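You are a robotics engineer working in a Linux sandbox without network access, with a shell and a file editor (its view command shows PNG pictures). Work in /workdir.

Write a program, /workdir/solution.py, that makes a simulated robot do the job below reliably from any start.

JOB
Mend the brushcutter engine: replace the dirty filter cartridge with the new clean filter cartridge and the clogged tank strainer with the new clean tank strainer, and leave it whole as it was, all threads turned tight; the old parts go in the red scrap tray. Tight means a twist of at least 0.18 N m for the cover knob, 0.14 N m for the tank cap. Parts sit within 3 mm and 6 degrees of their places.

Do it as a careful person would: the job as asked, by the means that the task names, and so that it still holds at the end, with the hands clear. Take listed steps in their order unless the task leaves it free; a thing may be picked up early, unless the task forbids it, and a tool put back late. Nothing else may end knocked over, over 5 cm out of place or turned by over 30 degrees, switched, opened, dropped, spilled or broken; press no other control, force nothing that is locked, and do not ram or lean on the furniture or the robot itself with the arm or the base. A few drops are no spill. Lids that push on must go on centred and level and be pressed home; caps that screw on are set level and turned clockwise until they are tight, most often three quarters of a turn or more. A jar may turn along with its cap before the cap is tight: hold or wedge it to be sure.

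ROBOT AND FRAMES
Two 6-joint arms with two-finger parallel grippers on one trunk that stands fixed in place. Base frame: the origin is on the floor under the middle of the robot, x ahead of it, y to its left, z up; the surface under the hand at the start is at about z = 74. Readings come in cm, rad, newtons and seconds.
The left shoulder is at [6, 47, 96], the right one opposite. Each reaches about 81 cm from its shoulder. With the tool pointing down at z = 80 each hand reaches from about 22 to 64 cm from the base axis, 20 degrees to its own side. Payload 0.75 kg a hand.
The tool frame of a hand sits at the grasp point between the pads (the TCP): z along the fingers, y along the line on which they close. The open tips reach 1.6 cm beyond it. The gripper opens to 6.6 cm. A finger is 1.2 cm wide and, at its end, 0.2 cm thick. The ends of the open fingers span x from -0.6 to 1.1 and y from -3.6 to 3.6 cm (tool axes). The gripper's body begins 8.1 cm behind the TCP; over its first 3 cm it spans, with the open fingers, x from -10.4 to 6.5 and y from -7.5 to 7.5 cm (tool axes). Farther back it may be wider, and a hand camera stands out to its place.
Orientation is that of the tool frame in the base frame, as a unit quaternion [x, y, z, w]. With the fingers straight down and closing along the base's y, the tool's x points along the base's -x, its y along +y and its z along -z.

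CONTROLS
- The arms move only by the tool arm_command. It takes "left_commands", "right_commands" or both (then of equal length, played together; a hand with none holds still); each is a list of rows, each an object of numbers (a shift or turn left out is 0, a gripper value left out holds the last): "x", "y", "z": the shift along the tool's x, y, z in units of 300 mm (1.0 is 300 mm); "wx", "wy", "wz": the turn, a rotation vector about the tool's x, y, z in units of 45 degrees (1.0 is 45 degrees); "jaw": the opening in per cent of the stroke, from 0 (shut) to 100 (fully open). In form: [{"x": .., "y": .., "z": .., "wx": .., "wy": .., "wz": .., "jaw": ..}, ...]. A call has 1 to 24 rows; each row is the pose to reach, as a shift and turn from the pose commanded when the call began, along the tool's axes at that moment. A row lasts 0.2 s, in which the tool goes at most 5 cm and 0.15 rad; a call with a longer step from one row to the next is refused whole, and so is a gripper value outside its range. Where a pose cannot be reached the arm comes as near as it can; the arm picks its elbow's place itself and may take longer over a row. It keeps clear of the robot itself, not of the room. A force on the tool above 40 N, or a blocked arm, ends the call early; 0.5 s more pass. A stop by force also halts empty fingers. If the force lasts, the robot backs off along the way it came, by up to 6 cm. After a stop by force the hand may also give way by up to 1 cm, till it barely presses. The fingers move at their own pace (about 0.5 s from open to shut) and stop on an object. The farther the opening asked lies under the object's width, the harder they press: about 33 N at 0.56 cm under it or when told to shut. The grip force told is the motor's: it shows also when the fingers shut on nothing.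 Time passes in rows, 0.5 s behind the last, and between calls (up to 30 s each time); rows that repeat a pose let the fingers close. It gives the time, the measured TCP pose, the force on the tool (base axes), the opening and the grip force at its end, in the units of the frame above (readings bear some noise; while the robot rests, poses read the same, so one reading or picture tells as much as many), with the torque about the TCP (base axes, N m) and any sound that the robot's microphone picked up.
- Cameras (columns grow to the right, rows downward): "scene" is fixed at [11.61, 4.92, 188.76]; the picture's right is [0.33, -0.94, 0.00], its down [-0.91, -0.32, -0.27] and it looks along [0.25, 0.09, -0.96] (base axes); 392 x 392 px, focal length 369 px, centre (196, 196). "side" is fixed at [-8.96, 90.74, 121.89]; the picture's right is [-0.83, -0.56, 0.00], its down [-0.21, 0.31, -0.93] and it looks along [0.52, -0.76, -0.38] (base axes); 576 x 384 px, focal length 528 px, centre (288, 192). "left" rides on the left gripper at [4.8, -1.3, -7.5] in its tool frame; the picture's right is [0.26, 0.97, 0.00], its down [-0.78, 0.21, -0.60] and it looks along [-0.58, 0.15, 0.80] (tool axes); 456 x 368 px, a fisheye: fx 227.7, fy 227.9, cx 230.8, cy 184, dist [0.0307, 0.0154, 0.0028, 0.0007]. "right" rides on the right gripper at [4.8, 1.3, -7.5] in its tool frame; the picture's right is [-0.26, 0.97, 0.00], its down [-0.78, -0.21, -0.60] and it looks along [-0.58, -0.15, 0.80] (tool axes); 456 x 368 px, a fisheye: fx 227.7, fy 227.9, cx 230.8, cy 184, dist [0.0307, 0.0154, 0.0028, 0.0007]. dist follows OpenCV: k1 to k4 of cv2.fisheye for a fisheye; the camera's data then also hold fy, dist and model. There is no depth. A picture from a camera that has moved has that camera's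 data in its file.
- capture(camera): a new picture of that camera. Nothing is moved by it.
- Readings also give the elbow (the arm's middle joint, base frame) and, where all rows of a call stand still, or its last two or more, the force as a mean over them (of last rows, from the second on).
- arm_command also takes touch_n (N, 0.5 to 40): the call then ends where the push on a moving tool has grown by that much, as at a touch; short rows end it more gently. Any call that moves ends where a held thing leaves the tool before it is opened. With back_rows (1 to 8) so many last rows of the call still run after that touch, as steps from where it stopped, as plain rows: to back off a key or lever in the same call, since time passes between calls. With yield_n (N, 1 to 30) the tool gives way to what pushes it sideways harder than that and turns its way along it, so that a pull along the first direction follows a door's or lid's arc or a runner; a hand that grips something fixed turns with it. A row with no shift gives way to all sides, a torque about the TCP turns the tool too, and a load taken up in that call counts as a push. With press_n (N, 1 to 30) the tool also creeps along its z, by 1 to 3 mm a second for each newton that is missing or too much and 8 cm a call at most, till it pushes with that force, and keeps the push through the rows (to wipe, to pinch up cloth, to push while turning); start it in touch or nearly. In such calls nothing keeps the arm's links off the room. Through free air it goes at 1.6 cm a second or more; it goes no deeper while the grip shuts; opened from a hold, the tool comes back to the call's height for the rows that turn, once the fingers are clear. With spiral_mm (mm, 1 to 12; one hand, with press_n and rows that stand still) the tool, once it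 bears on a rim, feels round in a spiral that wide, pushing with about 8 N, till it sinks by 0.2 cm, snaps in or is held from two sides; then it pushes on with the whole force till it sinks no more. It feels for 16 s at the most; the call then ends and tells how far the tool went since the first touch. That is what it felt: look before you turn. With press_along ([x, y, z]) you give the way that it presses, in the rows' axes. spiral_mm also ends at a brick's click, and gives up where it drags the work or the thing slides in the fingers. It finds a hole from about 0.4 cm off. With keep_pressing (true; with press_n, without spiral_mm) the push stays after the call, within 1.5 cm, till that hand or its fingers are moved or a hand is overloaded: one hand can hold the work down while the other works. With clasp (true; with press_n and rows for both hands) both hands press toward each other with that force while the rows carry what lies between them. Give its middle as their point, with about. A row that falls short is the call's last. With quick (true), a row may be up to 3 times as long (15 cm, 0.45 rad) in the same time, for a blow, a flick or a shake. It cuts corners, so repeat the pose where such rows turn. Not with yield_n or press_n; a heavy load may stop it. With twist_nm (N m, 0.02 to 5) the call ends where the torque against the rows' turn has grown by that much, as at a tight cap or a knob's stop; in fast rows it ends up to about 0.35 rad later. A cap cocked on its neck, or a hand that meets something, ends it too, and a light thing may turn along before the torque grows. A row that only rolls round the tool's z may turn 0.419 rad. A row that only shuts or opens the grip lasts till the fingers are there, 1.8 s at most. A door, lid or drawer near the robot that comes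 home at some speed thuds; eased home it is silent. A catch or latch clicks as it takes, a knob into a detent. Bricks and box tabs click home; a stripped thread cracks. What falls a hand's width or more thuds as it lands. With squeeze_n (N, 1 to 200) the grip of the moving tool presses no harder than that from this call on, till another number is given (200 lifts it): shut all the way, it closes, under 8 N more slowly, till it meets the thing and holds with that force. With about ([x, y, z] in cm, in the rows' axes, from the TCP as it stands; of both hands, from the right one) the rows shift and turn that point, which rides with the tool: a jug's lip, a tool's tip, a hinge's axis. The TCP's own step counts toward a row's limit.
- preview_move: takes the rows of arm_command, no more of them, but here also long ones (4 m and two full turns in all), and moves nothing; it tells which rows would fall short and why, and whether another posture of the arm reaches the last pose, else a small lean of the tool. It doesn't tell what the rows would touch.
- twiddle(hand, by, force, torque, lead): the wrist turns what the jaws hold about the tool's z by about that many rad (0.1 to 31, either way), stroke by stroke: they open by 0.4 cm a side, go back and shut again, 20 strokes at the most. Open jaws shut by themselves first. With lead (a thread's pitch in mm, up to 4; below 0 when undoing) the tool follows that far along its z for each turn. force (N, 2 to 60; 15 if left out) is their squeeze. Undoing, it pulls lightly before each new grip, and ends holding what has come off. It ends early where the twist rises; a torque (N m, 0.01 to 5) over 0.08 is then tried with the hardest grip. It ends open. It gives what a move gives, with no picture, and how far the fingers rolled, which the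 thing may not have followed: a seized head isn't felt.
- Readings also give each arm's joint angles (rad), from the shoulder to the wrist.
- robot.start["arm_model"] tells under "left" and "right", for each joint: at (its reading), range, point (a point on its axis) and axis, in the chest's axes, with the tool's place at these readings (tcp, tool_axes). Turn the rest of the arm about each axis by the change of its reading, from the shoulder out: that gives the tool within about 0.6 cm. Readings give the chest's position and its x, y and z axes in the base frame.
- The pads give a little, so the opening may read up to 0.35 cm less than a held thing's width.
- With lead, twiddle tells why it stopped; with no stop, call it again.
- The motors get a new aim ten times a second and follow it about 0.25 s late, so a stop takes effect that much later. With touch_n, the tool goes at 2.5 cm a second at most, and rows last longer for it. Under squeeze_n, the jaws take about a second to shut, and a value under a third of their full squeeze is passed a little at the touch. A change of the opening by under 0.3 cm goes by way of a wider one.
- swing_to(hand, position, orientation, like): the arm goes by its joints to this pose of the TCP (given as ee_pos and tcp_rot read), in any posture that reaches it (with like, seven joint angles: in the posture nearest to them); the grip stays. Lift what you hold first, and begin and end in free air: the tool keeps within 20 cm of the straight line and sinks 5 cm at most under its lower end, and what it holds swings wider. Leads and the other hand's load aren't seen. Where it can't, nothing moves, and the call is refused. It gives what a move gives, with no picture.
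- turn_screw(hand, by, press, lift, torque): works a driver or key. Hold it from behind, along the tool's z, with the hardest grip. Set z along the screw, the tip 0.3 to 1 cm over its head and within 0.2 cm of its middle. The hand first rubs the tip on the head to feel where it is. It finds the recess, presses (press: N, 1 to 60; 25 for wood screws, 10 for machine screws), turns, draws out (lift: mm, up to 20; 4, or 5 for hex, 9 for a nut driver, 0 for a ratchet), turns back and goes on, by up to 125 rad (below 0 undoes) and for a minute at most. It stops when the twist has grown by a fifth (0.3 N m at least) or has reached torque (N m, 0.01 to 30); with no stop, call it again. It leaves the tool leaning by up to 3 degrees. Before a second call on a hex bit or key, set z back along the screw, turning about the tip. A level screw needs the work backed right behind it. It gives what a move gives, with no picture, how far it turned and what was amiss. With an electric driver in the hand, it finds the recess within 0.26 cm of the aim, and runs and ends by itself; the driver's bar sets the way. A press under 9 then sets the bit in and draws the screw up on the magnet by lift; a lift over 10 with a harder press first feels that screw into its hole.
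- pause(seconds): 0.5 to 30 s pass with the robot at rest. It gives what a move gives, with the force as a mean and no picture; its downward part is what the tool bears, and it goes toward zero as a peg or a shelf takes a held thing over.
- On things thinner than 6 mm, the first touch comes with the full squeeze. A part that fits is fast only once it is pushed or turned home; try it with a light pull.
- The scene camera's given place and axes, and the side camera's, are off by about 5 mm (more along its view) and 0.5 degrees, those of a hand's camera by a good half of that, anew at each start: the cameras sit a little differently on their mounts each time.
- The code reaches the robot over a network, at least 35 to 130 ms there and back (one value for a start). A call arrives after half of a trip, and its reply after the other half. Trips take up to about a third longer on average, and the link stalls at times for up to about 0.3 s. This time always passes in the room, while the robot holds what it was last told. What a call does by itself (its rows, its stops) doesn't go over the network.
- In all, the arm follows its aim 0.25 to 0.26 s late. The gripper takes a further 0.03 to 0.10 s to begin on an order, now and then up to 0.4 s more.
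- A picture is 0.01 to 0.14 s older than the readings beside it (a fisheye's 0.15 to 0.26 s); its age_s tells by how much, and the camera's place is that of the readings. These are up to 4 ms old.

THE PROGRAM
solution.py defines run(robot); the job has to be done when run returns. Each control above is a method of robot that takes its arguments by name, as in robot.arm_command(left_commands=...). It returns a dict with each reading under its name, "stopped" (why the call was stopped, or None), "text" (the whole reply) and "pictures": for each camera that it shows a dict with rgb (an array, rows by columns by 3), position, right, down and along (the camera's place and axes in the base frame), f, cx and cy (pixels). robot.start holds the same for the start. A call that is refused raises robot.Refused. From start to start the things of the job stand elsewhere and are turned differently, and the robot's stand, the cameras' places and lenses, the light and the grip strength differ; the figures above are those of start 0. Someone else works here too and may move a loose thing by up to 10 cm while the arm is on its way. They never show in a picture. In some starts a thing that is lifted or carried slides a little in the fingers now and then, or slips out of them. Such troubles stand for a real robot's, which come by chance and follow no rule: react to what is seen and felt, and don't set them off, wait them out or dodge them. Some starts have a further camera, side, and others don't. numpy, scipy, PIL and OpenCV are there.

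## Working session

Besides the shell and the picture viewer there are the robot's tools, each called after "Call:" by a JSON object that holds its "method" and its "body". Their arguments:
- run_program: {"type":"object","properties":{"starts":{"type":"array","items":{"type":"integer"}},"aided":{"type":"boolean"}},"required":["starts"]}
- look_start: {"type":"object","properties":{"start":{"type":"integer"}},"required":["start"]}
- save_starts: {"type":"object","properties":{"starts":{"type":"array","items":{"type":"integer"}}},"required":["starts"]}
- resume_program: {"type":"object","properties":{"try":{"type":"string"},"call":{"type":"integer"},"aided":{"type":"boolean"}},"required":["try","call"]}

Start 0 reads:
t: 0.0
left_ee_pos: [28.17, 21.39, 113.13]
left_tcp_rot: [0.001, 1.0, 0.005, -0.004]
left_contact_force: [0.6, 0.2, 1.2]
left_torque: [0.0, 0.0, -0.02]
left_grip_width: 6.58
left_finger_force: 0.0
left_joint angles: [0.857, -0.033, 0.0, 1.37, 0.002, 1.819, 0.853]
left_elbow: [9.44, 43.2, 126.26]
right_ee_pos: [34.29, -8.09, 104.0]
right_tcp_rot: [-0.002, 1.0, -0.007, -0.004]
right_contact_force: [0.2, -0.6, -0.1]
right_torque: [-0.01, 0.0, -0.02]
right_grip_width: 6.6
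right_finger_force: 0.1
right_joint angles: [0.942, 0.459, 0.0, 0.988, -0.002, 1.71, 0.937]
right_elbow: [16.83, -31.71, 120.24]
chest position: [0.01, -0.0, 96.0]
chest axes: [[1.0, 0.0, 0.0], [0.0, 1.0, 0.0], [0.0, 0.0, 1.0]]
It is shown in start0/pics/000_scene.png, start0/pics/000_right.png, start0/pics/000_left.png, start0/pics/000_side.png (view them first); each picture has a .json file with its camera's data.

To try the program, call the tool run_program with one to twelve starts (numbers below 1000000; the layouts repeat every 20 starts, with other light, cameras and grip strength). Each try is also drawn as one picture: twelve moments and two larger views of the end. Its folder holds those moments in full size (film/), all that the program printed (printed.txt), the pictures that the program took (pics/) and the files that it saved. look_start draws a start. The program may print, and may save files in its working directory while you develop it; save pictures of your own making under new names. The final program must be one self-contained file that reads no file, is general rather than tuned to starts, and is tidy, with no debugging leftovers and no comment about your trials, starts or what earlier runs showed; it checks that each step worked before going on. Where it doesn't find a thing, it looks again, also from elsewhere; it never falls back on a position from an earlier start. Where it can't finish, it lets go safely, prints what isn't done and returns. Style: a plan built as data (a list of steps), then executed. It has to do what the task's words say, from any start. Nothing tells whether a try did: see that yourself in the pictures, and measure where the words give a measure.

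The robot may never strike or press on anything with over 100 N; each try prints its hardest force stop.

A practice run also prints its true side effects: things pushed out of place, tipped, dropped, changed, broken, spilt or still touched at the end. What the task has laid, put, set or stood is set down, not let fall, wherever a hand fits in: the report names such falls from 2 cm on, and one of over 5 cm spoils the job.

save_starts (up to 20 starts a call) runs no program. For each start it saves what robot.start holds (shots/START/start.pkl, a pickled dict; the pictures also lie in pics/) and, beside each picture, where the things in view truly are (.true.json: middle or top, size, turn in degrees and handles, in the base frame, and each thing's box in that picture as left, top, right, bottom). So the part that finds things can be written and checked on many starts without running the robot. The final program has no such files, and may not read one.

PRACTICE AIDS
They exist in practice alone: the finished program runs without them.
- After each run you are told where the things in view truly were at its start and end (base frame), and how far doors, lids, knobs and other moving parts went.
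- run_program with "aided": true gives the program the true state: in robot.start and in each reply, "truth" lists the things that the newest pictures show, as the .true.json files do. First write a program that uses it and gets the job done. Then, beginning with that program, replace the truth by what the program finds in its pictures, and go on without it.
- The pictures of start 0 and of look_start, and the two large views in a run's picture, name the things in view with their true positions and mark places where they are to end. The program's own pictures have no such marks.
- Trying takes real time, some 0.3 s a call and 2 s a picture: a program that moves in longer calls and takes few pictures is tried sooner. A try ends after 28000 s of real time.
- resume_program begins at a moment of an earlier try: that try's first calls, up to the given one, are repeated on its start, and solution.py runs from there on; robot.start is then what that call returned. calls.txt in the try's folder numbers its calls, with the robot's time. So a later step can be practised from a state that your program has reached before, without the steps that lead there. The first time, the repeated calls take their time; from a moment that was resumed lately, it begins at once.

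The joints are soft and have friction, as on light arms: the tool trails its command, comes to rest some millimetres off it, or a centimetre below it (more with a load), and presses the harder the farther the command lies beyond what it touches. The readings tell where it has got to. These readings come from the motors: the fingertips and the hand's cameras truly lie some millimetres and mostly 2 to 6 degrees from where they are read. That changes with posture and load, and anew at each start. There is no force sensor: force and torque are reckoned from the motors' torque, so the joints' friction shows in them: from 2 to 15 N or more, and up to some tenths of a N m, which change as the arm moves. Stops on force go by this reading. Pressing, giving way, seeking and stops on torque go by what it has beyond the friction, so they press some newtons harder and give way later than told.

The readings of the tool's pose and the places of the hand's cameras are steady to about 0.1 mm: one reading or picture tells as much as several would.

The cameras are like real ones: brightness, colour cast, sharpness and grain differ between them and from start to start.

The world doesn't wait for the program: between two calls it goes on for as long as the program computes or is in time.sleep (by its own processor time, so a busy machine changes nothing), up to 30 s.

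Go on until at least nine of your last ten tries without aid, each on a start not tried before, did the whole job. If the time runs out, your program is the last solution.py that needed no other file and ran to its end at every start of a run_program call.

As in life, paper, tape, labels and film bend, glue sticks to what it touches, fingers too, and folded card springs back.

```bash
cd /workdir; ls -laR . | head -50; cat start0/pics/*.json; nproc; python3 -c "import cv2, scipy, numpy; print(cv2.__version__, scipy.__version__, numpy.__version__)"; pip list 2>/dev/null
```

```text
.:
total 16
drwxr-xr-x  4 agent agent 4096 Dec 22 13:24 .
drwxr-xr-x 22 root  root  4096 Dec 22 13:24 ..
drwxr-xr-x  2 agent agent 4096 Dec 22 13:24 pics
drwxr-xr-x  3 agent agent 4096 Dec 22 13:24 start0

./pics:
total 8
drwxr-xr-x 2 agent agent 4096 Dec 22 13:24 .
drwxr-xr-x 4 agent agent 4096 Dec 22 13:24 ..

./start0:
total 12
drwxr-xr-x 3 agent agent 4096 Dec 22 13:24 .
drwxr-xr-x 4 agent agent 4096 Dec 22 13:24 ..
drwxr-xr-x 2 agent agent 4096 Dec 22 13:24 pics

./start0/pics:
total 1016
drwxr-xr-x 2 agent agent   4096 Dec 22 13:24 .
drwxr-xr-x 3 agent agent   4096 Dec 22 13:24 ..
-rw-r--r-- 1 agent agent    268 Jan  1  1970 000_left.json
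-rw-r--r-- 1 agent agent 240260 Jan  1  1970 000_left.png
-rw-r--r-- 1 agent agent    273 Jan  1  1970 000_right.json
-rw-r--r-- 1 agent agent 226395 Jan  1  1970 000_right.png
-rw-r--r-- 1 agent agent    195 Jan  1  1970 000_scene.json
-rw-r--r-- 1 agent agent 229832 Jan  1  1970 000_scene.png
-rw-r--r-- 1 agent agent    195 Jan  1  1970 000_side.json
-rw-r--r-- 1 agent agent 308424 Jan  1  1970 000_side.png
{"position": [23.47, 20.08, 120.57], "right": [-0.2526, 0.9675, 0.0135], "down": [0.7821, 0.196, 0.5915], "along": [0.5696, 0.16, -0.8062], "f": 227.7, "cx": 230.8, "cy": 184.0, "fy": 227.9, "dist": [0.0307, 0.0154, 0.0028, 0.0007], "model": "fisheye", "age_s": 0.187}{"position": [29.53, -6.56, 111.32], "right": [0.2526, 0.9674, -0.0138], "down": [0.7811, -0.1956, 0.5929], "along": [0.5709, -0.1606, -0.8052], "f": 227.7, "cx": 230.8, "cy": 184.0, "fy": 227.9, "dist": [0.0307, 0.0154, 0.0028, 0.0007], "model": "fisheye", "age_s": 0.242}{"position": [11.61, 4.92, 188.76], "right": [0.3278, -0.9447, 0.0], "down": [-0.9104, -0.3159, -0.2673], "along": [0.2525, 0.0876, -0.9636], "f": 368.8, "cx": 196.0, "cy": 196.0, "age_s": 0.076}{"position": [-8.96, 90.74, 121.89], "right": [-0.8265, -0.563, 0.0], "down": [-0.2132, 0.313, -0.9255], "along": [0.5211, -0.7649, -0.3787], "f": 527.5, "cx": 288.0, "cy": 192.0, "age_s": 0.088}2
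4.12.0 1.16.1 2.3.5
```

View /workdir/start0/pics/000_scene.png

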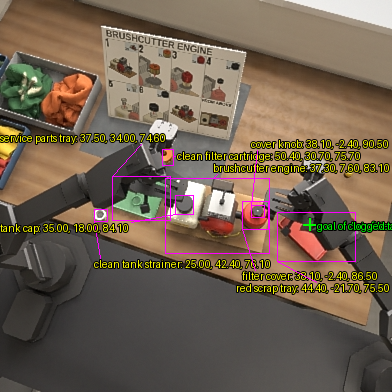

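View /workdir/start0/pics/000_right.png

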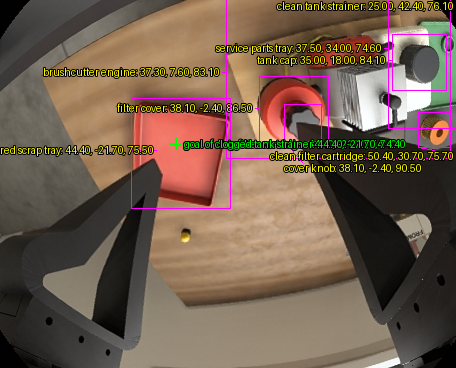

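View /workdir/start0/pics/000_left.png

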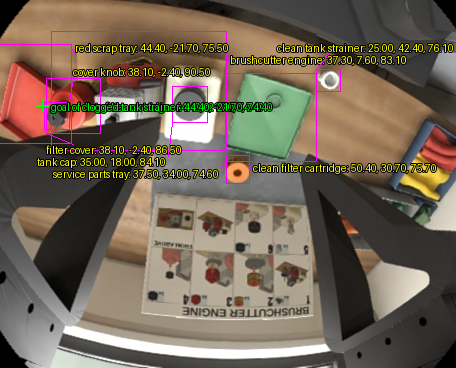

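View /workdir/start0/pics/000_side.png

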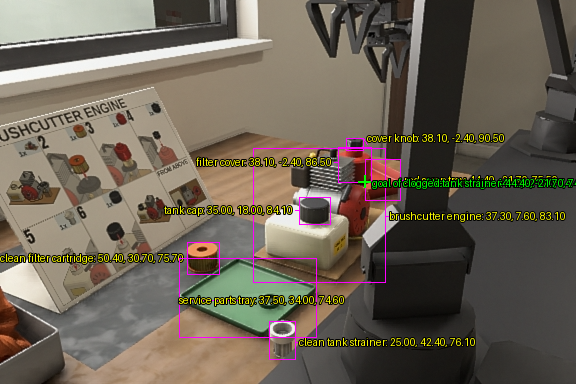

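Call:
{"method": "save_starts", "body": {"starts": [0,1,2,3,4,5,6,7,8,9,10,11,12,13,14,15,16,17,18,19]}}

```text
shots/0: start.pkl, pics/000_scene.true.json, pics/000_right.true.json, pics/000_left.true.json, pics/000_side.true.json
shots/1: start.pkl, pics/000_scene.true.json, pics/000_right.true.json, pics/000_left.true.json, pics/000_side.true.json
shots/2: start.pkl, pics/000_scene.true.json, pics/000_right.true.json, pics/000_left.true.json, pics/000_side.true.json
shots/3: start.pkl, pics/000_scene.true.json, pics/000_right.true.json, pics/000_left.true.json, pics/000_side.true.json
shots/4: start.pkl, pics/000_scene.true.json, pics/000_right.true.json, pics/000_left.true.json, pics/000_side.true.json
shots/5: start.pkl, pics/000_scene.true.json, pics/000_right.true.json, pics/000_left.true.json, pics/000_side.true.json
shots/6: start.pkl, pics/000_scene.true.json, pics/000_right.true.json, pics/000_left.true.json, pics/000_side.true.json
shots/7: start.pkl, pics/000_scene.true.json, pics/000_right.true.json, pics/000_left.true.json, pics/000_side.true.json
shots/8: start.pkl, pics/000_scene.true.json, pics/000_right.true.json, pics/000_left.true.json, pics/000_side.true.json
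shots/9: start.pkl, pics/000_scene.true.json, pics/000_right.true.json, pics/000_left.true.json, pics/000_side.true.json
shots/10: start.pkl, pics/000_scene.true.json, pics/000_right.true.json, pics/000_left.true.json, pics/000_side.true.json
shots/11: start.pkl, pics/000_scene.true.json, pics/000_right.true.json, pics/000_left.true.json, pics/000_side.true.json
shots/12: start.pkl, pics/000_scene.true.json, pics/000_right.true.json, pics/000_left.true.json, pics/000_side.true.json
shots/13: start.pkl, pics/000_scene.true.json, pics/000_right.true.json, pics/000_left.true.json, pics/000_side.true.json
shots/14: start.pkl, pics/000_scene.true.json, pics/000_right.true.json, pics/000_left.true.json, pics/000_side.true.json
shots/15: start.pkl, pics/000_scene.true.json, pics/000_right.true.json, pics/000_left.true.json, pics/000_side.true.json
shots/16: start.pkl, pics/000_scene.true.json, pics/000_right.true.json, pics/000_left.true.json, pics/000_side.true.json
shots/17: start.pkl, pics/000_scene.true.json, pics/000_right.true.json, pics/000_left.true.json, pics/000_side.true.json
shots/18: start.pkl, pics/000_scene.true.json, pics/000_right.true.json, pics/000_left.true.json, pics/000_side.true.json
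shots/19: start.pkl, pics/000_scene.true.json, pics/000_right.true.json, pics/000_left.true.json, pics/000_side.true.json
```

```bash
cd /workdir; ls shots/0 shots/0/pics; cat shots/0/pics/000_scene.true.json; echo; cat shots/0/pics/000_left.true.json; echo; python3 -c "
import pickle
s=pickle.load(open('shots/0/start.pkl','rb'))
for k,v in s.items():
    if k=='pictures':
        for c,p in v.items(): print(c,{a:(b.shape if a=='rgb' else b) for a,b in p.items()})
    else: print(k,v)
"
```

```text
shots/0:
pics
start.pkl

shots/0/pics:
000_left.json
000_left.png
000_left.true.json
000_right.json
000_right.png
000_right.true.json
000_scene.json
000_scene.png
000_scene.true.json
000_side.json
000_side.png
000_side.true.json
{"time_s": 0.0, "things": [{"name": "brushcutter engine", "centre": [37.3, 7.6, 83.1], "size": [31.0, 17.0, 18.3], "yaw": -86.0, "tilt": 0, "foot_top_z": [74.0, 92.3], "box": [165, 178, 269, 253]}, {"name": "clean filter cartridge", "centre": [50.4, 30.7, 75.7], "size": [5.4, 5.4, 3.4], "yaw": -38.0, "tilt": 0, "foot_top_z": [74.0, 77.4], "box": [162, 149, 173, 165]}, {"name": "clean tank strainer", "centre": [25.0, 42.4, 76.1], "size": [3.5, 3.5, 4.2], "yaw": 33.0, "tilt": 0, "foot_top_z": [74.0, 78.2], "box": [94, 209, 107, 221]}, {"name": "filter cover", "centre": [38.1, -2.4, 86.5], "size": [7.3, 7.3, 6.1], "yaw": -86.0, "tilt": 0, "foot_top_z": [83.5, 89.6], "box": [242, 201, 268, 229]}, {"name": "cover knob", "centre": [38.1, -2.4, 90.5], "size": [3.4, 3.4, 1.8], "yaw": -86.0, "tilt": 0, "foot_top_z": [89.6, 91.4], "box": [251, 205, 264, 217]}, {"name": "tank cap", "centre": [35.0, 18.0, 84.1], "size": [5.2, 5.2, 3.0], "yaw": -86.0, "tilt": 0, "foot_top_z": [82.6, 85.6], "box": [175, 195, 193, 214]}, {"name": "engine scrap", "top": [44.4, -21.7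, 74.4], "size": [15.4, 17.4], "yaw": -117.0}, {"name": "red scrap tray", "centre": [44.4, -21.7, 75.5], "size": [16.0, 18.0, 3.0], "yaw": -117.0, "tilt": 0, "foot_top_z": [74.0, 77.0], "box": [277, 212, 355, 261]}, {"name": "service parts tray", "centre": [37.5, 34.0, 74.6], "size": [15.0, 17.0, 1.2], "yaw": -90.0, "tilt": 0, "foot_top_z": [74.0, 75.2], "box": [112, 176, 170, 220]}]}
{"time_s": 0.0, "things": [{"name": "brushcutter engine", "centre": [37.3, 7.6, 83.1], "size": [31.0, 17.0, 18.3], "yaw": -86.0, "tilt": 0, "foot_top_z": [74.0, 92.3], "box": [51, 31, 226, 150]}, {"name": "clean filter cartridge", "centre": [50.4, 30.7, 75.7], "size": [5.4, 5.4, 3.4], "yaw": -38.0, "tilt": 0, "foot_top_z": [74.0, 77.4], "box": [226, 155, 249, 183]}, {"name": "clean tank strainer", "centre": [25.0, 42.4, 76.1], "size": [3.5, 3.5, 4.2], "yaw": 33.0, "tilt": 0, "foot_top_z": [74.0, 78.2], "box": [316, 69, 340, 91]}, {"name": "filter cover", "centre": [38.1, -2.4, 86.5], "size": [7.3, 7.3, 6.1], "yaw": -86.0, "tilt": 0, "foot_top_z": [83.5, 89.6], "box": [46, 78, 100, 133]}, {"name": "cover knob", "centre": [38.1, -2.4, 90.5], "size": [3.4, 3.4, 1.8], "yaw": -86.0, "tilt": 0, "foot_top_z": [89.6, 91.4], "box": [44, 102, 69, 129]}, {"name": "tank cap", "centre": [35.0, 18.0, 84.1], "size": [5.2, 5.2, 3.0], "yaw": -86.0, "tilt": 0, "foot_top_z": [82.6, 85.6], "box": [172, 86, 207, 122]}, {"name": "engine scrap", "top": [44.4, -21.7, 74.4], "size": [15.4, 17.4], "yaw": -117.0}, {"name": "red scrap tray", "centre": [44.4, -21.7, 75.5], "size": [16.0, 18.0, 3.0], "yaw": -117.0, "tilt": 0, "foot_top_z": [74.0, 77.0], "box": [-3, 44, 71, 143]}, {"name": "service parts tray", "centre": [37.5, 34.0, 74.6], "size": [15.0, 17.0, 1.2], "yaw": -90.0, "tilt": 0, "foot_top_z": [74.0, 75.2], "box":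 [225, 73, 316, 161]}]}
stopped None
text t: 0.0
left_ee_pos: [28.17, 21.39, 113.13]
left_tcp_rot: [0.001, 1.0, 0.005, -0.004]
left_contact_force: [0.6, 0.2, 1.2]
left_torque: [0.0, 0.0, -0.02]
left_grip_width: 6.58
left_finger_force: 0.0
left_joint angles: [0.857, -0.033, 0.0, 1.37, 0.002, 1.819, 0.853]
left_elbow: [9.44, 43.2, 126.26]
right_ee_pos: [34.29, -8.09, 104.0]
right_tcp_rot: [-0.002, 1.0, -0.007, -0.004]
right_contact_force: [0.2, -0.6, -0.1]
right_torque: [-0.01, 0.0, -0.02]
right_grip_width: 6.6
right_finger_force: 0.1
right_joint angles: [0.942, 0.459, 0.0, 0.988, -0.002, 1.71, 0.937]
right_elbow: [16.83, -31.71, 120.24]
chest position: [0.01, -0.0, 96.0]
chest axes: [[1.0, 0.0, 0.0], [0.0, 1.0, 0.0], [0.0, 0.0, 1.0]]
t 0.0
left_ee_pos [28.17, 21.39, 113.13]
left_tcp_rot [0.001, 1.0, 0.005, -0.004]
left_contact_force [0.6, 0.2, 1.2]
left_torque [0.0, 0.0, -0.02]
left_grip_width 6.58
left_finger_force 0.0
left_joint angles [0.857, -0.033, 0.0, 1.37, 0.002, 1.819, 0.853]
left_elbow [9.44, 43.2, 126.26]
right_ee_pos [34.29, -8.09, 104.0]
right_tcp_rot [-0.002, 1.0, -0.007, -0.004]
right_contact_force [0.2, -0.6, -0.1]
right_torque [-0.01, 0.0, -0.02]
right_grip_width 6.6
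right_finger_force 0.1
right_joint angles [0.942, 0.459, 0.0, 0.988, -0.002, 1.71, 0.937]
right_elbow [16.83, -31.71, 120.24]
chest position [0.01, -0.0, 96.0]
chest axes [[1.0, 0.0, 0.0], [0.0, 1.0, 0.0], [0.0, 0.0, 1.0]]
scene {'position': array([ 11.61,   4.92, 188.76]), 'right': array([ 0.3278, -0.9447,  0.    ]), 'down': array([-0.9104, -0.3159, -0.2673]), 'along': array([ 0.2525,  0.0876, -0.9636]), 'f': 368.8, 'cx': 196.0, 'cy': 196.0, 'age_s': 0.076, 'rgb': (392, 392, 3)}
right {'position': array([ 29.53,  -6.56, 111.32]), 'right': array([ 0.2526,  0.9674, -0.0138]), 'down': array([ 0.7811, -0.1956,  0.5929]), 'along': array([ 0.5709, -0.1606, -0.8052]), 'f': 227.7, 'cx': 230.8, 'cy': 184.0, 'fy': 227.9, 'dist': array([0.0307, 0.0154, 0.0028, 0.0007]), 'model': 'fisheye', 'age_s': 0.242, 'rgb': (368, 456, 3)}
left {'position': array([ 23.47,  20.08, 120.57]), 'right': array([-0.2526,  0.9675,  0.0135]), 'down': array([0.7821, 0.196 , 0.5915]), 'along': array([ 0.5696,  0.16  , -0.8062]), 'f': 227.7, 'cx': 230.8, 'cy': 184.0, 'fy': 227.9, 'dist': array([0.0307, 0.0154, 0.0028, 0.0007]), 'model': 'fisheye', 'age_s': 0.187, 'rgb': (368, 456, 3)}
side {'position': array([ -8.96,  90.74, 121.89]), 'right': array([-0.8265, -0.563 ,  0.    ]), 'down': array([-0.2132,  0.313 , -0.9255]), 'along': array([ 0.5211, -0.7649, -0.3787]), 'f': 527.5, 'cx': 288.0, 'cy': 192.0, 'age_s': 0.088, 'rgb': (384, 576, 3)}
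arm_model {'left': {'at': [0.85643, -0.03246, 0.0, 1.37008, 0.00122, 1.81828, 0.85347], 'range': [[-3.05433, 3.05433], [-1.81514, 1.22173], [0.0, 0.0], [0.03491, 3.10669], [-3.05433, 3.05433], [-1.8326, 2.19911], [-3.05433, 3.05433]], 'point': [[6.0, 47.0, -4.8], [6.0, 47.0, 0.0], [6.0, 47.0, 0.0], [9.26, 43.24, 30.18], [22.01, 28.54, 34.8], [28.38, 21.18, 37.11], [28.28, 21.29, 26.63]], 'axis': [[0.0, 0.0, -1.0], [0.7556, 0.6551, 0.0], [0.0, 0.0, 0.0], [0.7556, 0.6551, 0.0], [-0.6374, 0.7351, -0.231], [0.7557, 0.6549, -0.0011], [0.0102, -0.0101, 0.9999]], 'slides': [False, False, False, False, False, False, False], 'tcp': [28.19, 21.39, 17.13], 'tool_axes': [[-1.0, 0.0024, 0.0095], [0.0025, 0.9999, 0.0101], [-0.0094, 0.0101, -0.9999]]}, 'right': {'at': [0.94283, 0.45937, 0.0, 0.98733, -0.00122, 1.7106, 0.93777], 'range': [[-3.05433, 3.05433], [-1.81514, 1.22173], [0.0, 0.0], [0.03491, 3.10669], [-3.05433, 3.05433], [-1.8326, 2.19911], [-3.05433, 3.05433]], 'point': [[6.0, -47.0, -4.81], [6.0, -47.0, 0.0], [6.0, -47.0, 0.0], [16.95, -31.92, 24.25], [28.61, -15.86, 26.72], [34.44, -7.83, 27.96], [34.35, -7.97, 17.49]], 'axis': [[0.0, 0.0, 1.0], [-0.8092, 0.5875, 0.0], [0.0, 0.0, 0.0], [-0.8092, 0.5875, 0.0], [0.583, 0.803, 0.1237], [-0.8091, 0.5876, -0.0012], [-0.0083, -0.0134, -0.9999]], 'slides': [False, False, False, False, False, False, False], 'tcp': [34.28, -8.09, 7.99], 'tool_axes': [[-1.0, -0.0041, 0.0075], [-0.0042, 0.9999, -0.0134], [-0.0075, -0.0134, -0.9999]]}}
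```

```bash
cd /workdir; mkdir -p tmp; cat > tmp/lay.py <<'E'
import json,glob,pickle,numpy as np,cv2
for s in range(20):
    T={}
    for f in glob.glob(f'shots/{s}/pics/*.true.json'):
        for t in json.load(open(f))['things']: T[t['name']]=t
    st=pickle.load(open(f'shots/{s}/start.pkl','rb'))
    print(s, list(st['pictures']), st['left_ee_pos'], st['right_ee_pos'], st['chest position'], st['pictures']['scene']['position'], st['pictures']['scene']['f'], st['arm_model']['left']['point'][0])
    for n,t in T.items():
        if 'centre' in t: print('   ',n,t['centre'],t['size'],t['yaw'],t['tilt'],t['foot_top_z'])
for cam in ['scene','left','right','side']:
    ims=[cv2.imread(f'shots/{s}/pics/000_{cam}.png') for s in range(20)]
    for s,im in enumerate(ims): cv2.putText(im,str(s),(5,25),0,0.8,(0,255,255),2)
    cv2.imwrite(f'tmp/all_{cam}.png',np.vstack([np.hstack(ims[i:i+5]) for i in range(0,20,5)]))
E
python3 tmp/lay.py
```

```text
0 ['scene', 'right', 'left', 'side'] [28.17, 21.39, 113.13] [34.29, -8.09, 104.0] [0.01, -0.0, 96.0] [ 11.61   4.92 188.76] 368.8 [6.0, 47.0, -4.8]
    brushcutter engine [37.3, 7.6, 83.1] [31.0, 17.0, 18.3] -86.0 0 [74.0, 92.3]
    clean filter cartridge [50.4, 30.7, 75.7] [5.4, 5.4, 3.4] -38.0 0 [74.0, 77.4]
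    clean tank strainer [25.0, 42.4, 76.1] [3.5, 3.5, 4.2] 33.0 0 [74.0, 78.2]
    filter cover [38.1, -2.4, 86.5] [7.3, 7.3, 6.1] -86.0 0 [83.5, 89.6]
    cover knob [38.1, -2.4, 90.5] [3.4, 3.4, 1.8] -86.0 0 [89.6, 91.4]
    tank cap [35.0, 18.0, 84.1] [5.2, 5.2, 3.0] -86.0 0 [82.6, 85.6]
    red scrap tray [44.4, -21.7, 75.5] [16.0, 18.0, 3.0] -117.0 0 [74.0, 77.0]
    service parts tray [37.5, 34.0, 74.6] [15.0, 17.0, 1.2] -90.0 0 [74.0, 75.2]
1 ['scene', 'right', 'left', 'side'] [25.97, 12.75, 110.28] [33.29, -11.64, 104.04] [-0.02, 0.01, 95.98] [ 56.43  40.63 219.71] 538.5 [6.0, 47.0, -4.8]
    brushcutter engine [43.4, 7.5, 83.1] [31.0, 17.0, 18.3] -104.0 0 [74.0, 92.3]
    clean filter cartridge [30.7, 30.4, 75.7] [5.4, 5.4, 3.4] 108.0 0 [74.0, 77.4]
    clean tank strainer [47.4, 35.8, 76.5] [3.5, 3.5, 4.2] 97.0 0 [74.4, 78.6]
    filter cover [40.9, -2.2, 86.5] [7.3, 7.3, 6.1] -104.0 0 [83.5, 89.6]
    cover knob [40.9, -2.2, 90.5] [3.4, 3.4, 1.8] -104.0 0 [89.6, 91.4]
    tank cap [44.5, 18.0, 84.1] [5.2, 5.2, 3.0] -104.0 0 [82.6, 85.6]
    red scrap tray [49.2, -24.8, 75.5] [16.0, 18.0, 3.0] -84.0 0 [74.0, 77.0]
2 ['scene', 'right', 'left', 'side'] [30.59, 17.71, 109.24] [28.31, -5.45, 106.83] [0.01, -0.02, 96.02] [ 63.21  23.73 187.13] 337.8 [6.0, 47.0, -4.8]
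    brushcutter engine [47.1, 6.1, 83.1] [31.0, 17.0, 18.3] -84.0 0 [74.0, 92.3]
    clean filter cartridge [31.3, 18.4, 75.7] [5.4, 5.4, 3.4] 120.0 0 [74.0, 77.4]
    clean tank strainer [42.7, 43.2, 76.1] [3.5, 3.5, 4.2] -178.0 0 [74.0, 78.2]
    filter cover [48.1, -3.9, 86.5] [7.3, 7.3, 6.1] -84.0 0 [83.5, 89.6]
    cover knob [48.1, -3.9, 90.5] [3.4, 3.4, 1.8] -84.0 0 [89.6, 91.4]
    tank cap [44.6, 16.4, 84.1] [5.2, 5.2, 3.0] -84.0 0 [82.6, 85.6]
    service parts tray [44.9, 33.1, 74.6] [15.0, 17.0, 1.2] -92.0 0 [74.0, 75.2]
    red scrap tray [49.9, -23.3, 75.5] [16.0, 18.0, 3.0] -64.0 0 [74.0, 77.0]
3 ['scene', 'right', 'left', 'side'] [32.9, 25.85, 111.05] [28.43, -4.72, 106.71] [0.01, -0.01, 96.0] [ 27.81   6.96 190.48] 400.6 [6.0, 47.0, -4.8]
    brushcutter engine [38.9, 8.6, 83.1] [31.0, 17.0, 18.3] -92.0 0 [74.0, 92.3]
    clean filter cartridge [29.4, 29.9, 75.7] [5.4, 5.4, 3.4] 89.0 0 [74.0, 77.4]
    clean tank strainer [58.1, 42.2, 76.1] [3.5, 3.5, 4.2] 165.0 0 [74.0, 78.2]
    filter cover [38.6, -1.3, 86.5] [7.3, 7.3, 6.1] -92.0 0 [83.5, 89.6]
    cover knob [38.6, -1.3, 90.5] [3.4, 3.4, 1.8] -92.0 0 [89.6, 91.4]
    tank cap [37.8, 19.2, 84.1] [5.2, 5.2, 3.0] -92.0 0 [82.6, 85.6]
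    service parts tray [42.5, 34.0, 74.6] [15.0, 17.0, 1.2] -90.0 0 [74.0, 75.2]
    red scrap tray [50.7, -22.4, 75.5] [16.0, 18.0, 3.0] -122.0 0 [74.0, 77.0]
4 ['scene', 'right', 'left', 'side'] [30.16, 18.56, 111.09] [37.46, -65.03, 103.08] [0.01, -0.01, 96.01] [ 10.   -20.64 203.12] 454.2 [6.0, 47.0, -4.81]
    brushcutter engine [47.0, 11.0, 83.1] [31.0, 17.0, 18.3] -101.0 0 [74.0, 92.3]
    clean filter cartridge [29.9, 33.3, 75.7] [5.4, 5.4, 3.4] 11.0 0 [74.0, 77.4]
    clean tank strainer [30.9, 42.5, 76.1] [3.5, 3.5, 4.2] -117.0 0 [74.0, 78.2]
    filter cover [45.1, 1.2, 86.5] [7.3, 7.3, 6.1] -101.0 0 [83.5, 89.6]
    cover knob [45.1, 1.2, 90.5] [3.4, 3.4, 1.8] -101.0 0 [89.6, 91.4]
    tank cap [47.5, 21.6, 84.1] [5.2, 5.2, 3.0] -101.0 0 [82.6, 85.6]
5 ['scene', 'right', 'left', 'side'] [34.36, 23.73, 106.6] [37.83, -64.38, 102.83] [0.0, 0.0, 96.02] [ 48.26   4.61 204.93] 401.9 [6.0, 47.0, -4.81]
    brushcutter engine [43.7, 11.5, 83.1] [31.0, 17.0, 18.3] -81.0 0 [74.0, 92.3]
    clean filter cartridge [36.4, 35.6, 75.7] [5.4, 5.4, 3.4] 155.0 0 [74.0, 77.4]
    clean tank strainer [42.0, 43.8, 76.5] [3.5, 3.5, 4.2] -8.0 0 [74.4, 78.6]
    filter cover [45.3, 1.6, 86.5] [7.3, 7.3, 6.1] -81.0 0 [83.5, 89.6]
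    cover knob [45.3, 1.6, 90.5] [3.4, 3.4, 1.8] -81.0 0 [89.6, 91.4]
    tank cap [40.5, 21.6, 84.1] [5.2, 5.2, 3.0] -81.0 0 [82.6, 85.6]
    service parts tray [48.3, 39.2, 74.6] [15.0, 17.0, 1.2] -99.0 0 [74.0, 75.2]
6 ['scene', 'right', 'left', 'side'] [28.86, 20.5, 114.48] [27.72, -7.96, 108.08] [-0.0, 0.01, 96.0] [ 21.48  37.71 186.35] 406.2 [6.0, 47.0, -4.8]
    brushcutter engine [45.4, 7.6, 83.1] [31.0, 17.0, 18.3] -101.0 0 [74.0, 92.3]
    clean filter cartridge [47.3, 35.4, 76.1] [5.4, 5.4, 3.4] -92.0 0 [74.4, 77.8]
    clean tank strainer [30.0, 28.8, 76.1] [3.5, 3.5, 4.2] -66.0 0 [74.0, 78.2]
    filter cover [43.6, -2.3, 86.5] [7.3, 7.3, 6.1] -101.0 0 [83.5, 89.6]
    cover knob [43.6, -2.3, 90.5] [3.4, 3.4, 1.8] -101.0 0 [89.6, 91.4]
    tank cap [45.9, 18.2, 84.1] [5.2, 5.2, 3.0] -101.0 0 [82.6, 85.6]
    red scrap tray [38.7, -22.9, 75.5] [16.0, 18.0, 3.0] -83.0 0 [74.0, 77.0]
7 ['scene', 'right', 'left', 'side'] [33.75, 24.62, 110.49] [28.37, -4.91, 104.01] [0.0, -0.0, 95.98] [ 67.81   4.19 219.65] 538.5 [6.0, 47.0, -4.8]
    brushcutter engine [34.3, 12.4, 83.1] [31.0, 17.0, 18.3] -94.0 0 [74.0, 92.3]
    clean filter cartridge [48.5, 22.5, 75.7] [5.4, 5.4, 3.4] -90.0 0 [74.0, 77.4]
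    clean tank strainer [50.3, 33.5, 76.1] [3.5, 3.5, 4.2] -117.0 0 [74.0, 78.2]
    filter cover [33.6, 2.4, 86.5] [7.3, 7.3, 6.1] -94.0 0 [83.5, 89.6]
    cover knob [33.6, 2.4, 90.5] [3.4, 3.4, 1.8] -94.0 0 [89.6, 91.4]
    tank cap [33.6, 23.0, 84.1] [5.2, 5.2, 3.0] -94.0 0 [82.6, 85.6]
    red scrap tray [41.6, -17.5, 75.5] [16.0, 18.0, 3.0] -90.0 0 [74.0, 77.0]
    service parts tray [33.5, 40.4, 74.6] [15.0, 17.0, 1.2] -105.0 0 [74.0, 75.2]
8 ['scene', 'right', 'left', 'side'] [35.14, 22.58, 104.14] [37.34, -65.26, 103.04] [0.0, -0.01, 95.98] [ 11.56  -1.67 201.17] 273.5 [6.0, 47.0, -4.81]
    brushcutter engine [46.7, 11.8, 83.1] [31.0, 17.0, 18.3] -60.0 0 [74.0, 92.3]
    clean filter cartridge [42.8, 34.9, 76.1] [5.4, 5.4, 3.4] 143.0 0 [74.4, 77.8]
    clean tank strainer [58.6, 43.4, 76.1] [3.5, 3.5, 4.2] -42.0 0 [74.0, 78.2]
    filter cover [51.6, 3.1, 86.5] [7.3, 7.3, 6.1] -60.0 0 [83.5, 89.6]
    cover knob [51.6, 3.1, 90.5] [3.4, 3.4, 1.8] -60.0 0 [89.6, 91.4]
    tank cap [40.2, 20.2, 84.1] [5.2, 5.2, 3.0] -60.0 0 [82.6, 85.6]
    service parts tray [45.3, 39.0, 74.6] [15.0, 17.0, 1.2] -91.0 0 [74.0, 75.2]
9 ['scene', 'right', 'left', 'side'] [32.53, 13.78, 104.04] [33.85, -9.82, 103.95] [0.0, 0.0, 96.01] [  4.8   37.25 219.64] 538.5 [6.0, 47.0, -4.8]
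    brushcutter engine [48.1, 6.3, 83.1] [31.0, 17.0, 18.3] -82.0 0 [74.0, 92.3]
    clean filter cartridge [41.5, 42.5, 76.1] [5.4, 5.4, 3.4] 87.0 0 [74.4, 77.8]
    clean tank strainer [32.0, 23.3, 76.1] [3.5, 3.5, 4.2] -174.0 0 [74.0, 78.2]
    filter cover [49.6, -3.6, 86.5] [7.3, 7.3, 6.1] -82.0 0 [83.5, 89.6]
    cover knob [49.6, -3.6, 90.5] [3.4, 3.4, 1.8] -82.0 0 [89.6, 91.4]
    tank cap [45.1, 16.5, 84.1] [5.2, 5.2, 3.0] -82.0 0 [82.6, 85.6]
    red scrap tray [39.3, -22.8, 75.5] [16.0, 18.0, 3.0] -112.0 0 [74.0, 77.0]
    service parts tray [37.6, 38.0, 74.6] [15.0, 17.0, 1.2] -77.0 0 [74.0, 75.2]
10 ['scene', 'right', 'left', 'side'] [27.87, 21.87, 113.61] [33.81, -10.13, 104.0] [-0.01, -0.01, 95.99] [-13.25  11.72 213.21] 538.5 [6.0, 47.0, -4.8]
    brushcutter engine [41.9, 7.5, 83.1] [31.0, 17.0, 18.3] -83.0 0 [74.0, 92.3]
    clean filter cartridge [30.2, 31.8, 75.7] [5.4, 5.4, 3.4] -130.0 0 [74.0, 77.4]
    clean tank strainer [34.4, 43.7, 76.1] [3.5, 3.5, 4.2] 56.0 0 [74.0, 78.2]
    filter cover [43.0, -2.4, 86.5] [7.3, 7.3, 6.1] -83.0 0 [83.5, 89.6]
    cover knob [43.0, -2.4, 90.5] [3.4, 3.4, 1.8] -83.0 0 [89.6, 91.4]
    tank cap [39.1, 17.8, 84.1] [5.2, 5.2, 3.0] -83.0 0 [82.6, 85.6]
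    red scrap tray [47.8, -21.4, 75.5] [16.0, 18.0, 3.0] -84.0 0 [74.0, 77.0]
    service parts tray [41.3, 33.8, 74.6] [15.0, 17.0, 1.2] -88.0 0 [74.0, 75.2]
11 ['scene', 'right', 'left', 'side'] [33.21, 25.32, 104.12] [28.37, -5.01, 104.0] [0.01, -0.01, 96.01] [  4.77  26.15 218.45] 538.5 [6.0, 47.0, -4.8]
    brushcutter engine [44.1, 6.1, 83.1] [31.0, 17.0, 18.3] -103.0 0 [74.0, 92.3]
    clean filter cartridge [41.6, 38.7, 76.1] [5.4, 5.4, 3.4] 174.0 0 [74.4, 77.8]
    clean tank strainer [33.5, 42.9, 76.1] [3.5, 3.5, 4.2] -162.0 0 [74.0, 78.2]
    filter cover [41.8, -3.6, 86.5] [7.3, 7.3, 6.1] -103.0 0 [83.5, 89.6]
    cover knob [41.8, -3.6, 90.5] [3.4, 3.4, 1.8] -103.0 0 [89.6, 91.4]
    tank cap [45.0, 16.7, 84.1] [5.2, 5.2, 3.0] -103.0 0 [82.6, 85.6]
    service parts tray [41.2, 34.8, 74.6] [15.0, 17.0, 1.2] -84.0 0 [74.0, 75.2]
    red scrap tray [48.2, -23.9, 75.5] [16.0, 18.0, 3.0] -70.0 0 [74.0, 77.0]
    engine service leaflet [72.4, 34.0, 87.3] [42.0, 19.3, 26.5] -78.0 0 [74.0, 100.5]
12 ['scene', 'right', 'left', 'side'] [29.92, 18.86, 109.67] [36.96, -65.86, 103.18] [0.01, 0.02, 96.0] [ 47.5   49.48 232.06] 538.5 [6.0, 47.0, -4.81]
    brushcutter engine [46.1, 11.4, 83.1] [31.0, 17.0, 18.3] -98.0 0 [74.0, 92.3]
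    clean filter cartridge [44.9, 44.5, 76.1] [5.4, 5.4, 3.4] -64.0 0 [74.4, 77.8]
    clean tank strainer [57.8, 35.1, 76.1] [3.5, 3.5, 4.2] -177.0 0 [74.0, 78.2]
    filter cover [44.8, 1.5, 86.5] [7.3, 7.3, 6.1] -98.0 0 [83.5, 89.6]
    cover knob [44.8, 1.5, 90.5] [3.4, 3.4, 1.8] -98.0 0 [89.6, 91.4]
    tank cap [46.0, 22.0, 84.1] [5.2, 5.2, 3.0] -98.0 0 [82.6, 85.6]
    service parts tray [43.8, 41.7, 74.6] [15.0, 17.0, 1.2] -112.0 0 [74.0, 75.2]
13 ['scene', 'right', 'left', 'side'] [31.43, 16.25, 104.09] [33.34, -11.46, 104.03] [-0.0, 0.01, 95.99] [ 43.93  39.88 187.34] 442.2 [6.0, 47.0, -4.8]
    brushcutter engine [47.0, 6.1, 83.1] [31.0, 17.0, 18.3] -101.0 0 [74.0, 92.3]
    clean filter cartridge [54.1, 28.4, 75.7] [5.4, 5.4, 3.4] 169.0 0 [74.0, 77.4]
    clean tank strainer [29.4, 31.5, 76.1] [3.5, 3.5, 4.2] 92.0 0 [74.0, 78.2]
    filter cover [45.1, -3.7, 86.5] [7.3, 7.3, 6.1] -101.0 0 [83.5, 89.6]
    cover knob [45.1, -3.7, 90.5] [3.4, 3.4, 1.8] -101.0 0 [89.6, 91.4]
    tank cap [47.5, 16.7, 84.1] [5.2, 5.2, 3.0] -101.0 0 [82.6, 85.6]
    red scrap tray [43.2, -23.5, 75.5] [16.0, 18.0, 3.0] -84.0 0 [74.0, 77.0]
    service parts tray [42.5, 34.0, 74.6] [15.0, 17.0, 1.2] -90.0 0 [74.0, 75.2]
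14 ['scene', 'right', 'left', 'side'] [28.46, 21.07, 112.84] [27.94, -7.2, 108.77] [0.0, 0.01, 96.01] [ 34.31  49.7  219.11] 538.5 [6.0, 47.0, -4.8]
    brushcutter engine [44.1, 7.2, 83.1] [31.0, 17.0, 18.3] -68.0 0 [74.0, 92.3]
    clean filter cartridge [55.9, 31.8, 75.7] [5.4, 5.4, 3.4] -54.0 0 [74.0, 77.4]
    clean tank strainer [35.1, 39.8, 76.5] [3.5, 3.5, 4.2] -114.0 0 [74.4, 78.6]
    filter cover [47.8, -2.1, 86.5] [7.3, 7.3, 6.1] -68.0 0 [83.5, 89.6]
    cover knob [47.8, -2.1, 90.5] [3.4, 3.4, 1.8] -68.0 0 [89.6, 91.4]
    tank cap [38.8, 16.4, 84.1] [5.2, 5.2, 3.0] -68.0 0 [82.6, 85.6]
    red scrap tray [44.1, -23.5, 75.5] [16.0, 18.0, 3.0] -82.0 0 [74.0, 77.0]
    service parts tray [41.1, 35.2, 74.6] [15.0, 17.0, 1.2] -83.0 0 [74.0, 75.2]
15 ['scene', 'right', 'left', 'side'] [30.3, 18.25, 109.5] [32.85, -12.74, 104.01] [0.02, 0.0, 96.02] [ 55.34  31.89 184.09] 396.1 [6.0, 47.0, -4.8]
    brushcutter engine [47.9, 8.1, 83.1] [31.0, 17.0, 18.3] -95.0 0 [74.0, 92.3]
    clean filter cartridge [30.4, 19.7, 75.7] [5.4, 5.4, 3.4] 98.0 0 [74.0, 77.4]
    clean tank strainer [54.0, 28.1, 76.1] [3.5, 3.5, 4.2] -12.0 0 [74.0, 78.2]
    filter cover [47.0, -1.9, 86.5] [7.3, 7.3, 6.1] -95.0 0 [83.5, 89.6]
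    cover knob [47.0, -1.9, 90.5] [3.4, 3.4, 1.8] -95.0 0 [89.6, 91.4]
    tank cap [47.4, 18.6, 84.1] [5.2, 5.2, 3.0] -95.0 0 [82.6, 85.6]
    red scrap tray [44.6, -21.9, 75.5] [16.0, 18.0, 3.0] -60.0 0 [74.0, 77.0]
    service parts tray [42.5, 34.0, 74.6] [15.0, 17.0, 1.2] -90.0 0 [74.0, 75.2]
16 ['scene', 'right', 'left', 'side'] [33.55, 25.02, 110.98] [34.18, -8.61, 103.99] [0.01, -0.0, 96.02] [ 56.21  14.34 188.68] 389.4 [6.0, 47.0, -4.8]
    brushcutter engine [39.6, 7.5, 83.1] [31.0, 17.0, 18.3] -97.0 0 [74.0, 92.3]
    clean filter cartridge [30.1, 42.1, 75.7] [5.4, 5.4, 3.4] -89.0 0 [74.0, 77.4]
    clean tank strainer [45.0, 43.7, 76.1] [3.5, 3.5, 4.2] 47.0 0 [74.0, 78.2]
    filter cover [38.5, -2.5, 86.5] [7.3, 7.3, 6.1] -97.0 0 [83.5, 89.6]
    cover knob [38.5, -2.5, 90.5] [3.4, 3.4, 1.8] -97.0 0 [89.6, 91.4]
    tank cap [39.4, 18.1, 84.1] [5.2, 5.2, 3.0] -97.0 0 [82.6, 85.6]
    red scrap tray [48.6, -25.2, 75.5] [16.0, 18.0, 3.0] -56.0 0 [74.0, 77.0]
    service parts tray [42.5, 34.0, 74.6] [15.0, 17.0, 1.2] -90.0 0 [74.0, 75.2]
17 ['scene', 'right', 'left', 'side'] [33.22, 25.32, 107.86] [37.39, -65.1, 103.04] [0.01, -0.02, 96.01] [ -0.58 -14.07 198.12] 269.8 [6.0, 47.0, -4.81]
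    brushcutter engine [50.7, 11.0, 83.1] [31.0, 17.0, 18.3] -99.0 0 [74.0, 92.3]
    clean filter cartridge [46.6, 37.7, 76.1] [5.4, 5.4, 3.4] 111.0 0 [74.4, 77.8]
    clean tank strainer [40.8, 46.3, 76.5] [3.5, 3.5, 4.2] 137.0 0 [74.4, 78.6]
    filter cover [49.2, 1.1, 86.5] [7.3, 7.3, 6.1] -99.0 0 [83.5, 89.6]
    cover knob [49.2, 1.1, 90.5] [3.4, 3.4, 1.8] -99.0 0 [89.6, 91.4]
    tank cap [50.9, 21.6, 84.1] [5.2, 5.2, 3.0] -99.0 0 [82.6, 85.6]
    service parts tray [45.2, 42.0, 74.6] [15.0, 17.0, 1.2] -79.0 0 [74.0, 75.2]
18 ['scene', 'right', 'left', 'side'] [26.14, 12.48, 109.93] [34.5, -7.23, 103.94] [-0.01, -0.0, 96.01] [ 18.89  24.16 182.95] 416.1 [6.0, 47.0, -4.8]
    brushcutter engine [45.6, 7.9, 83.1] [31.0, 17.0, 18.3] -82.0 0 [74.0, 92.3]
    clean filter cartridge [41.4, 35.3, 76.1] [5.4, 5.4, 3.4] -83.0 0 [74.4, 77.8]
    clean tank strainer [55.8, 34.6, 76.1] [3.5, 3.5, 4.2] -119.0 0 [74.0, 78.2]
    filter cover [47.0, -2.0, 86.5] [7.3, 7.3, 6.1] -82.0 0 [83.5, 89.6]
    cover knob [47.0, -2.0, 90.5] [3.4, 3.4, 1.8] -82.0 0 [89.6, 91.4]
    tank cap [42.7, 18.1, 84.1] [5.2, 5.2, 3.0] -82.0 0 [82.6, 85.6]
    red scrap tray [47.1, -23.2, 75.5] [16.0, 18.0, 3.0] -119.0 0 [74.0, 77.0]
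    service parts tray [38.2, 34.9, 74.6] [15.0, 17.0, 1.2] -83.0 0 [74.0, 75.2]
19 ['scene', 'right', 'left', 'side'] [39.29, 22.93, 104.04] [28.34, -5.24, 106.49] [-0.01, 0.01, 96.0] [ 36.   -29.79 185.32] 394.2 [6.0, 47.0, -4.8]
    brushcutter engine [39.2, 6.5, 83.1] [31.0, 17.0, 18.3] -98.0 0 [74.0, 92.3]
    clean filter cartridge [55.5, 18.7, 75.7] [5.4, 5.4, 3.4] -83.0 0 [74.0, 77.4]
    clean tank strainer [29.6, 36.2, 76.1] [3.5, 3.5, 4.2] 49.0 0 [74.0, 78.2]
    filter cover [37.9, -3.5, 86.5] [7.3, 7.3, 6.1] -98.0 0 [83.5, 89.6]
    cover knob [37.9, -3.5, 90.5] [3.4, 3.4, 1.8] -98.0 0 [89.6, 91.4]
    tank cap [39.1, 17.1, 84.1] [5.2, 5.2, 3.0] -98.0 0 [82.6, 85.6]
    service parts tray [44.1, 37.9, 74.6] [15.0, 17.0, 1.2] -85.0 0 [74.0, 75.2]
    engine service leaflet [72.7, 32.1, 87.3] [42.0, 19.3, 26.5] -98.0 0 [74.0, 100.5]
    red scrap tray [45.2, -24.8, 75.5] [16.0, 18.0, 3.0] -82.0 0 [74.0, 77.0]
```

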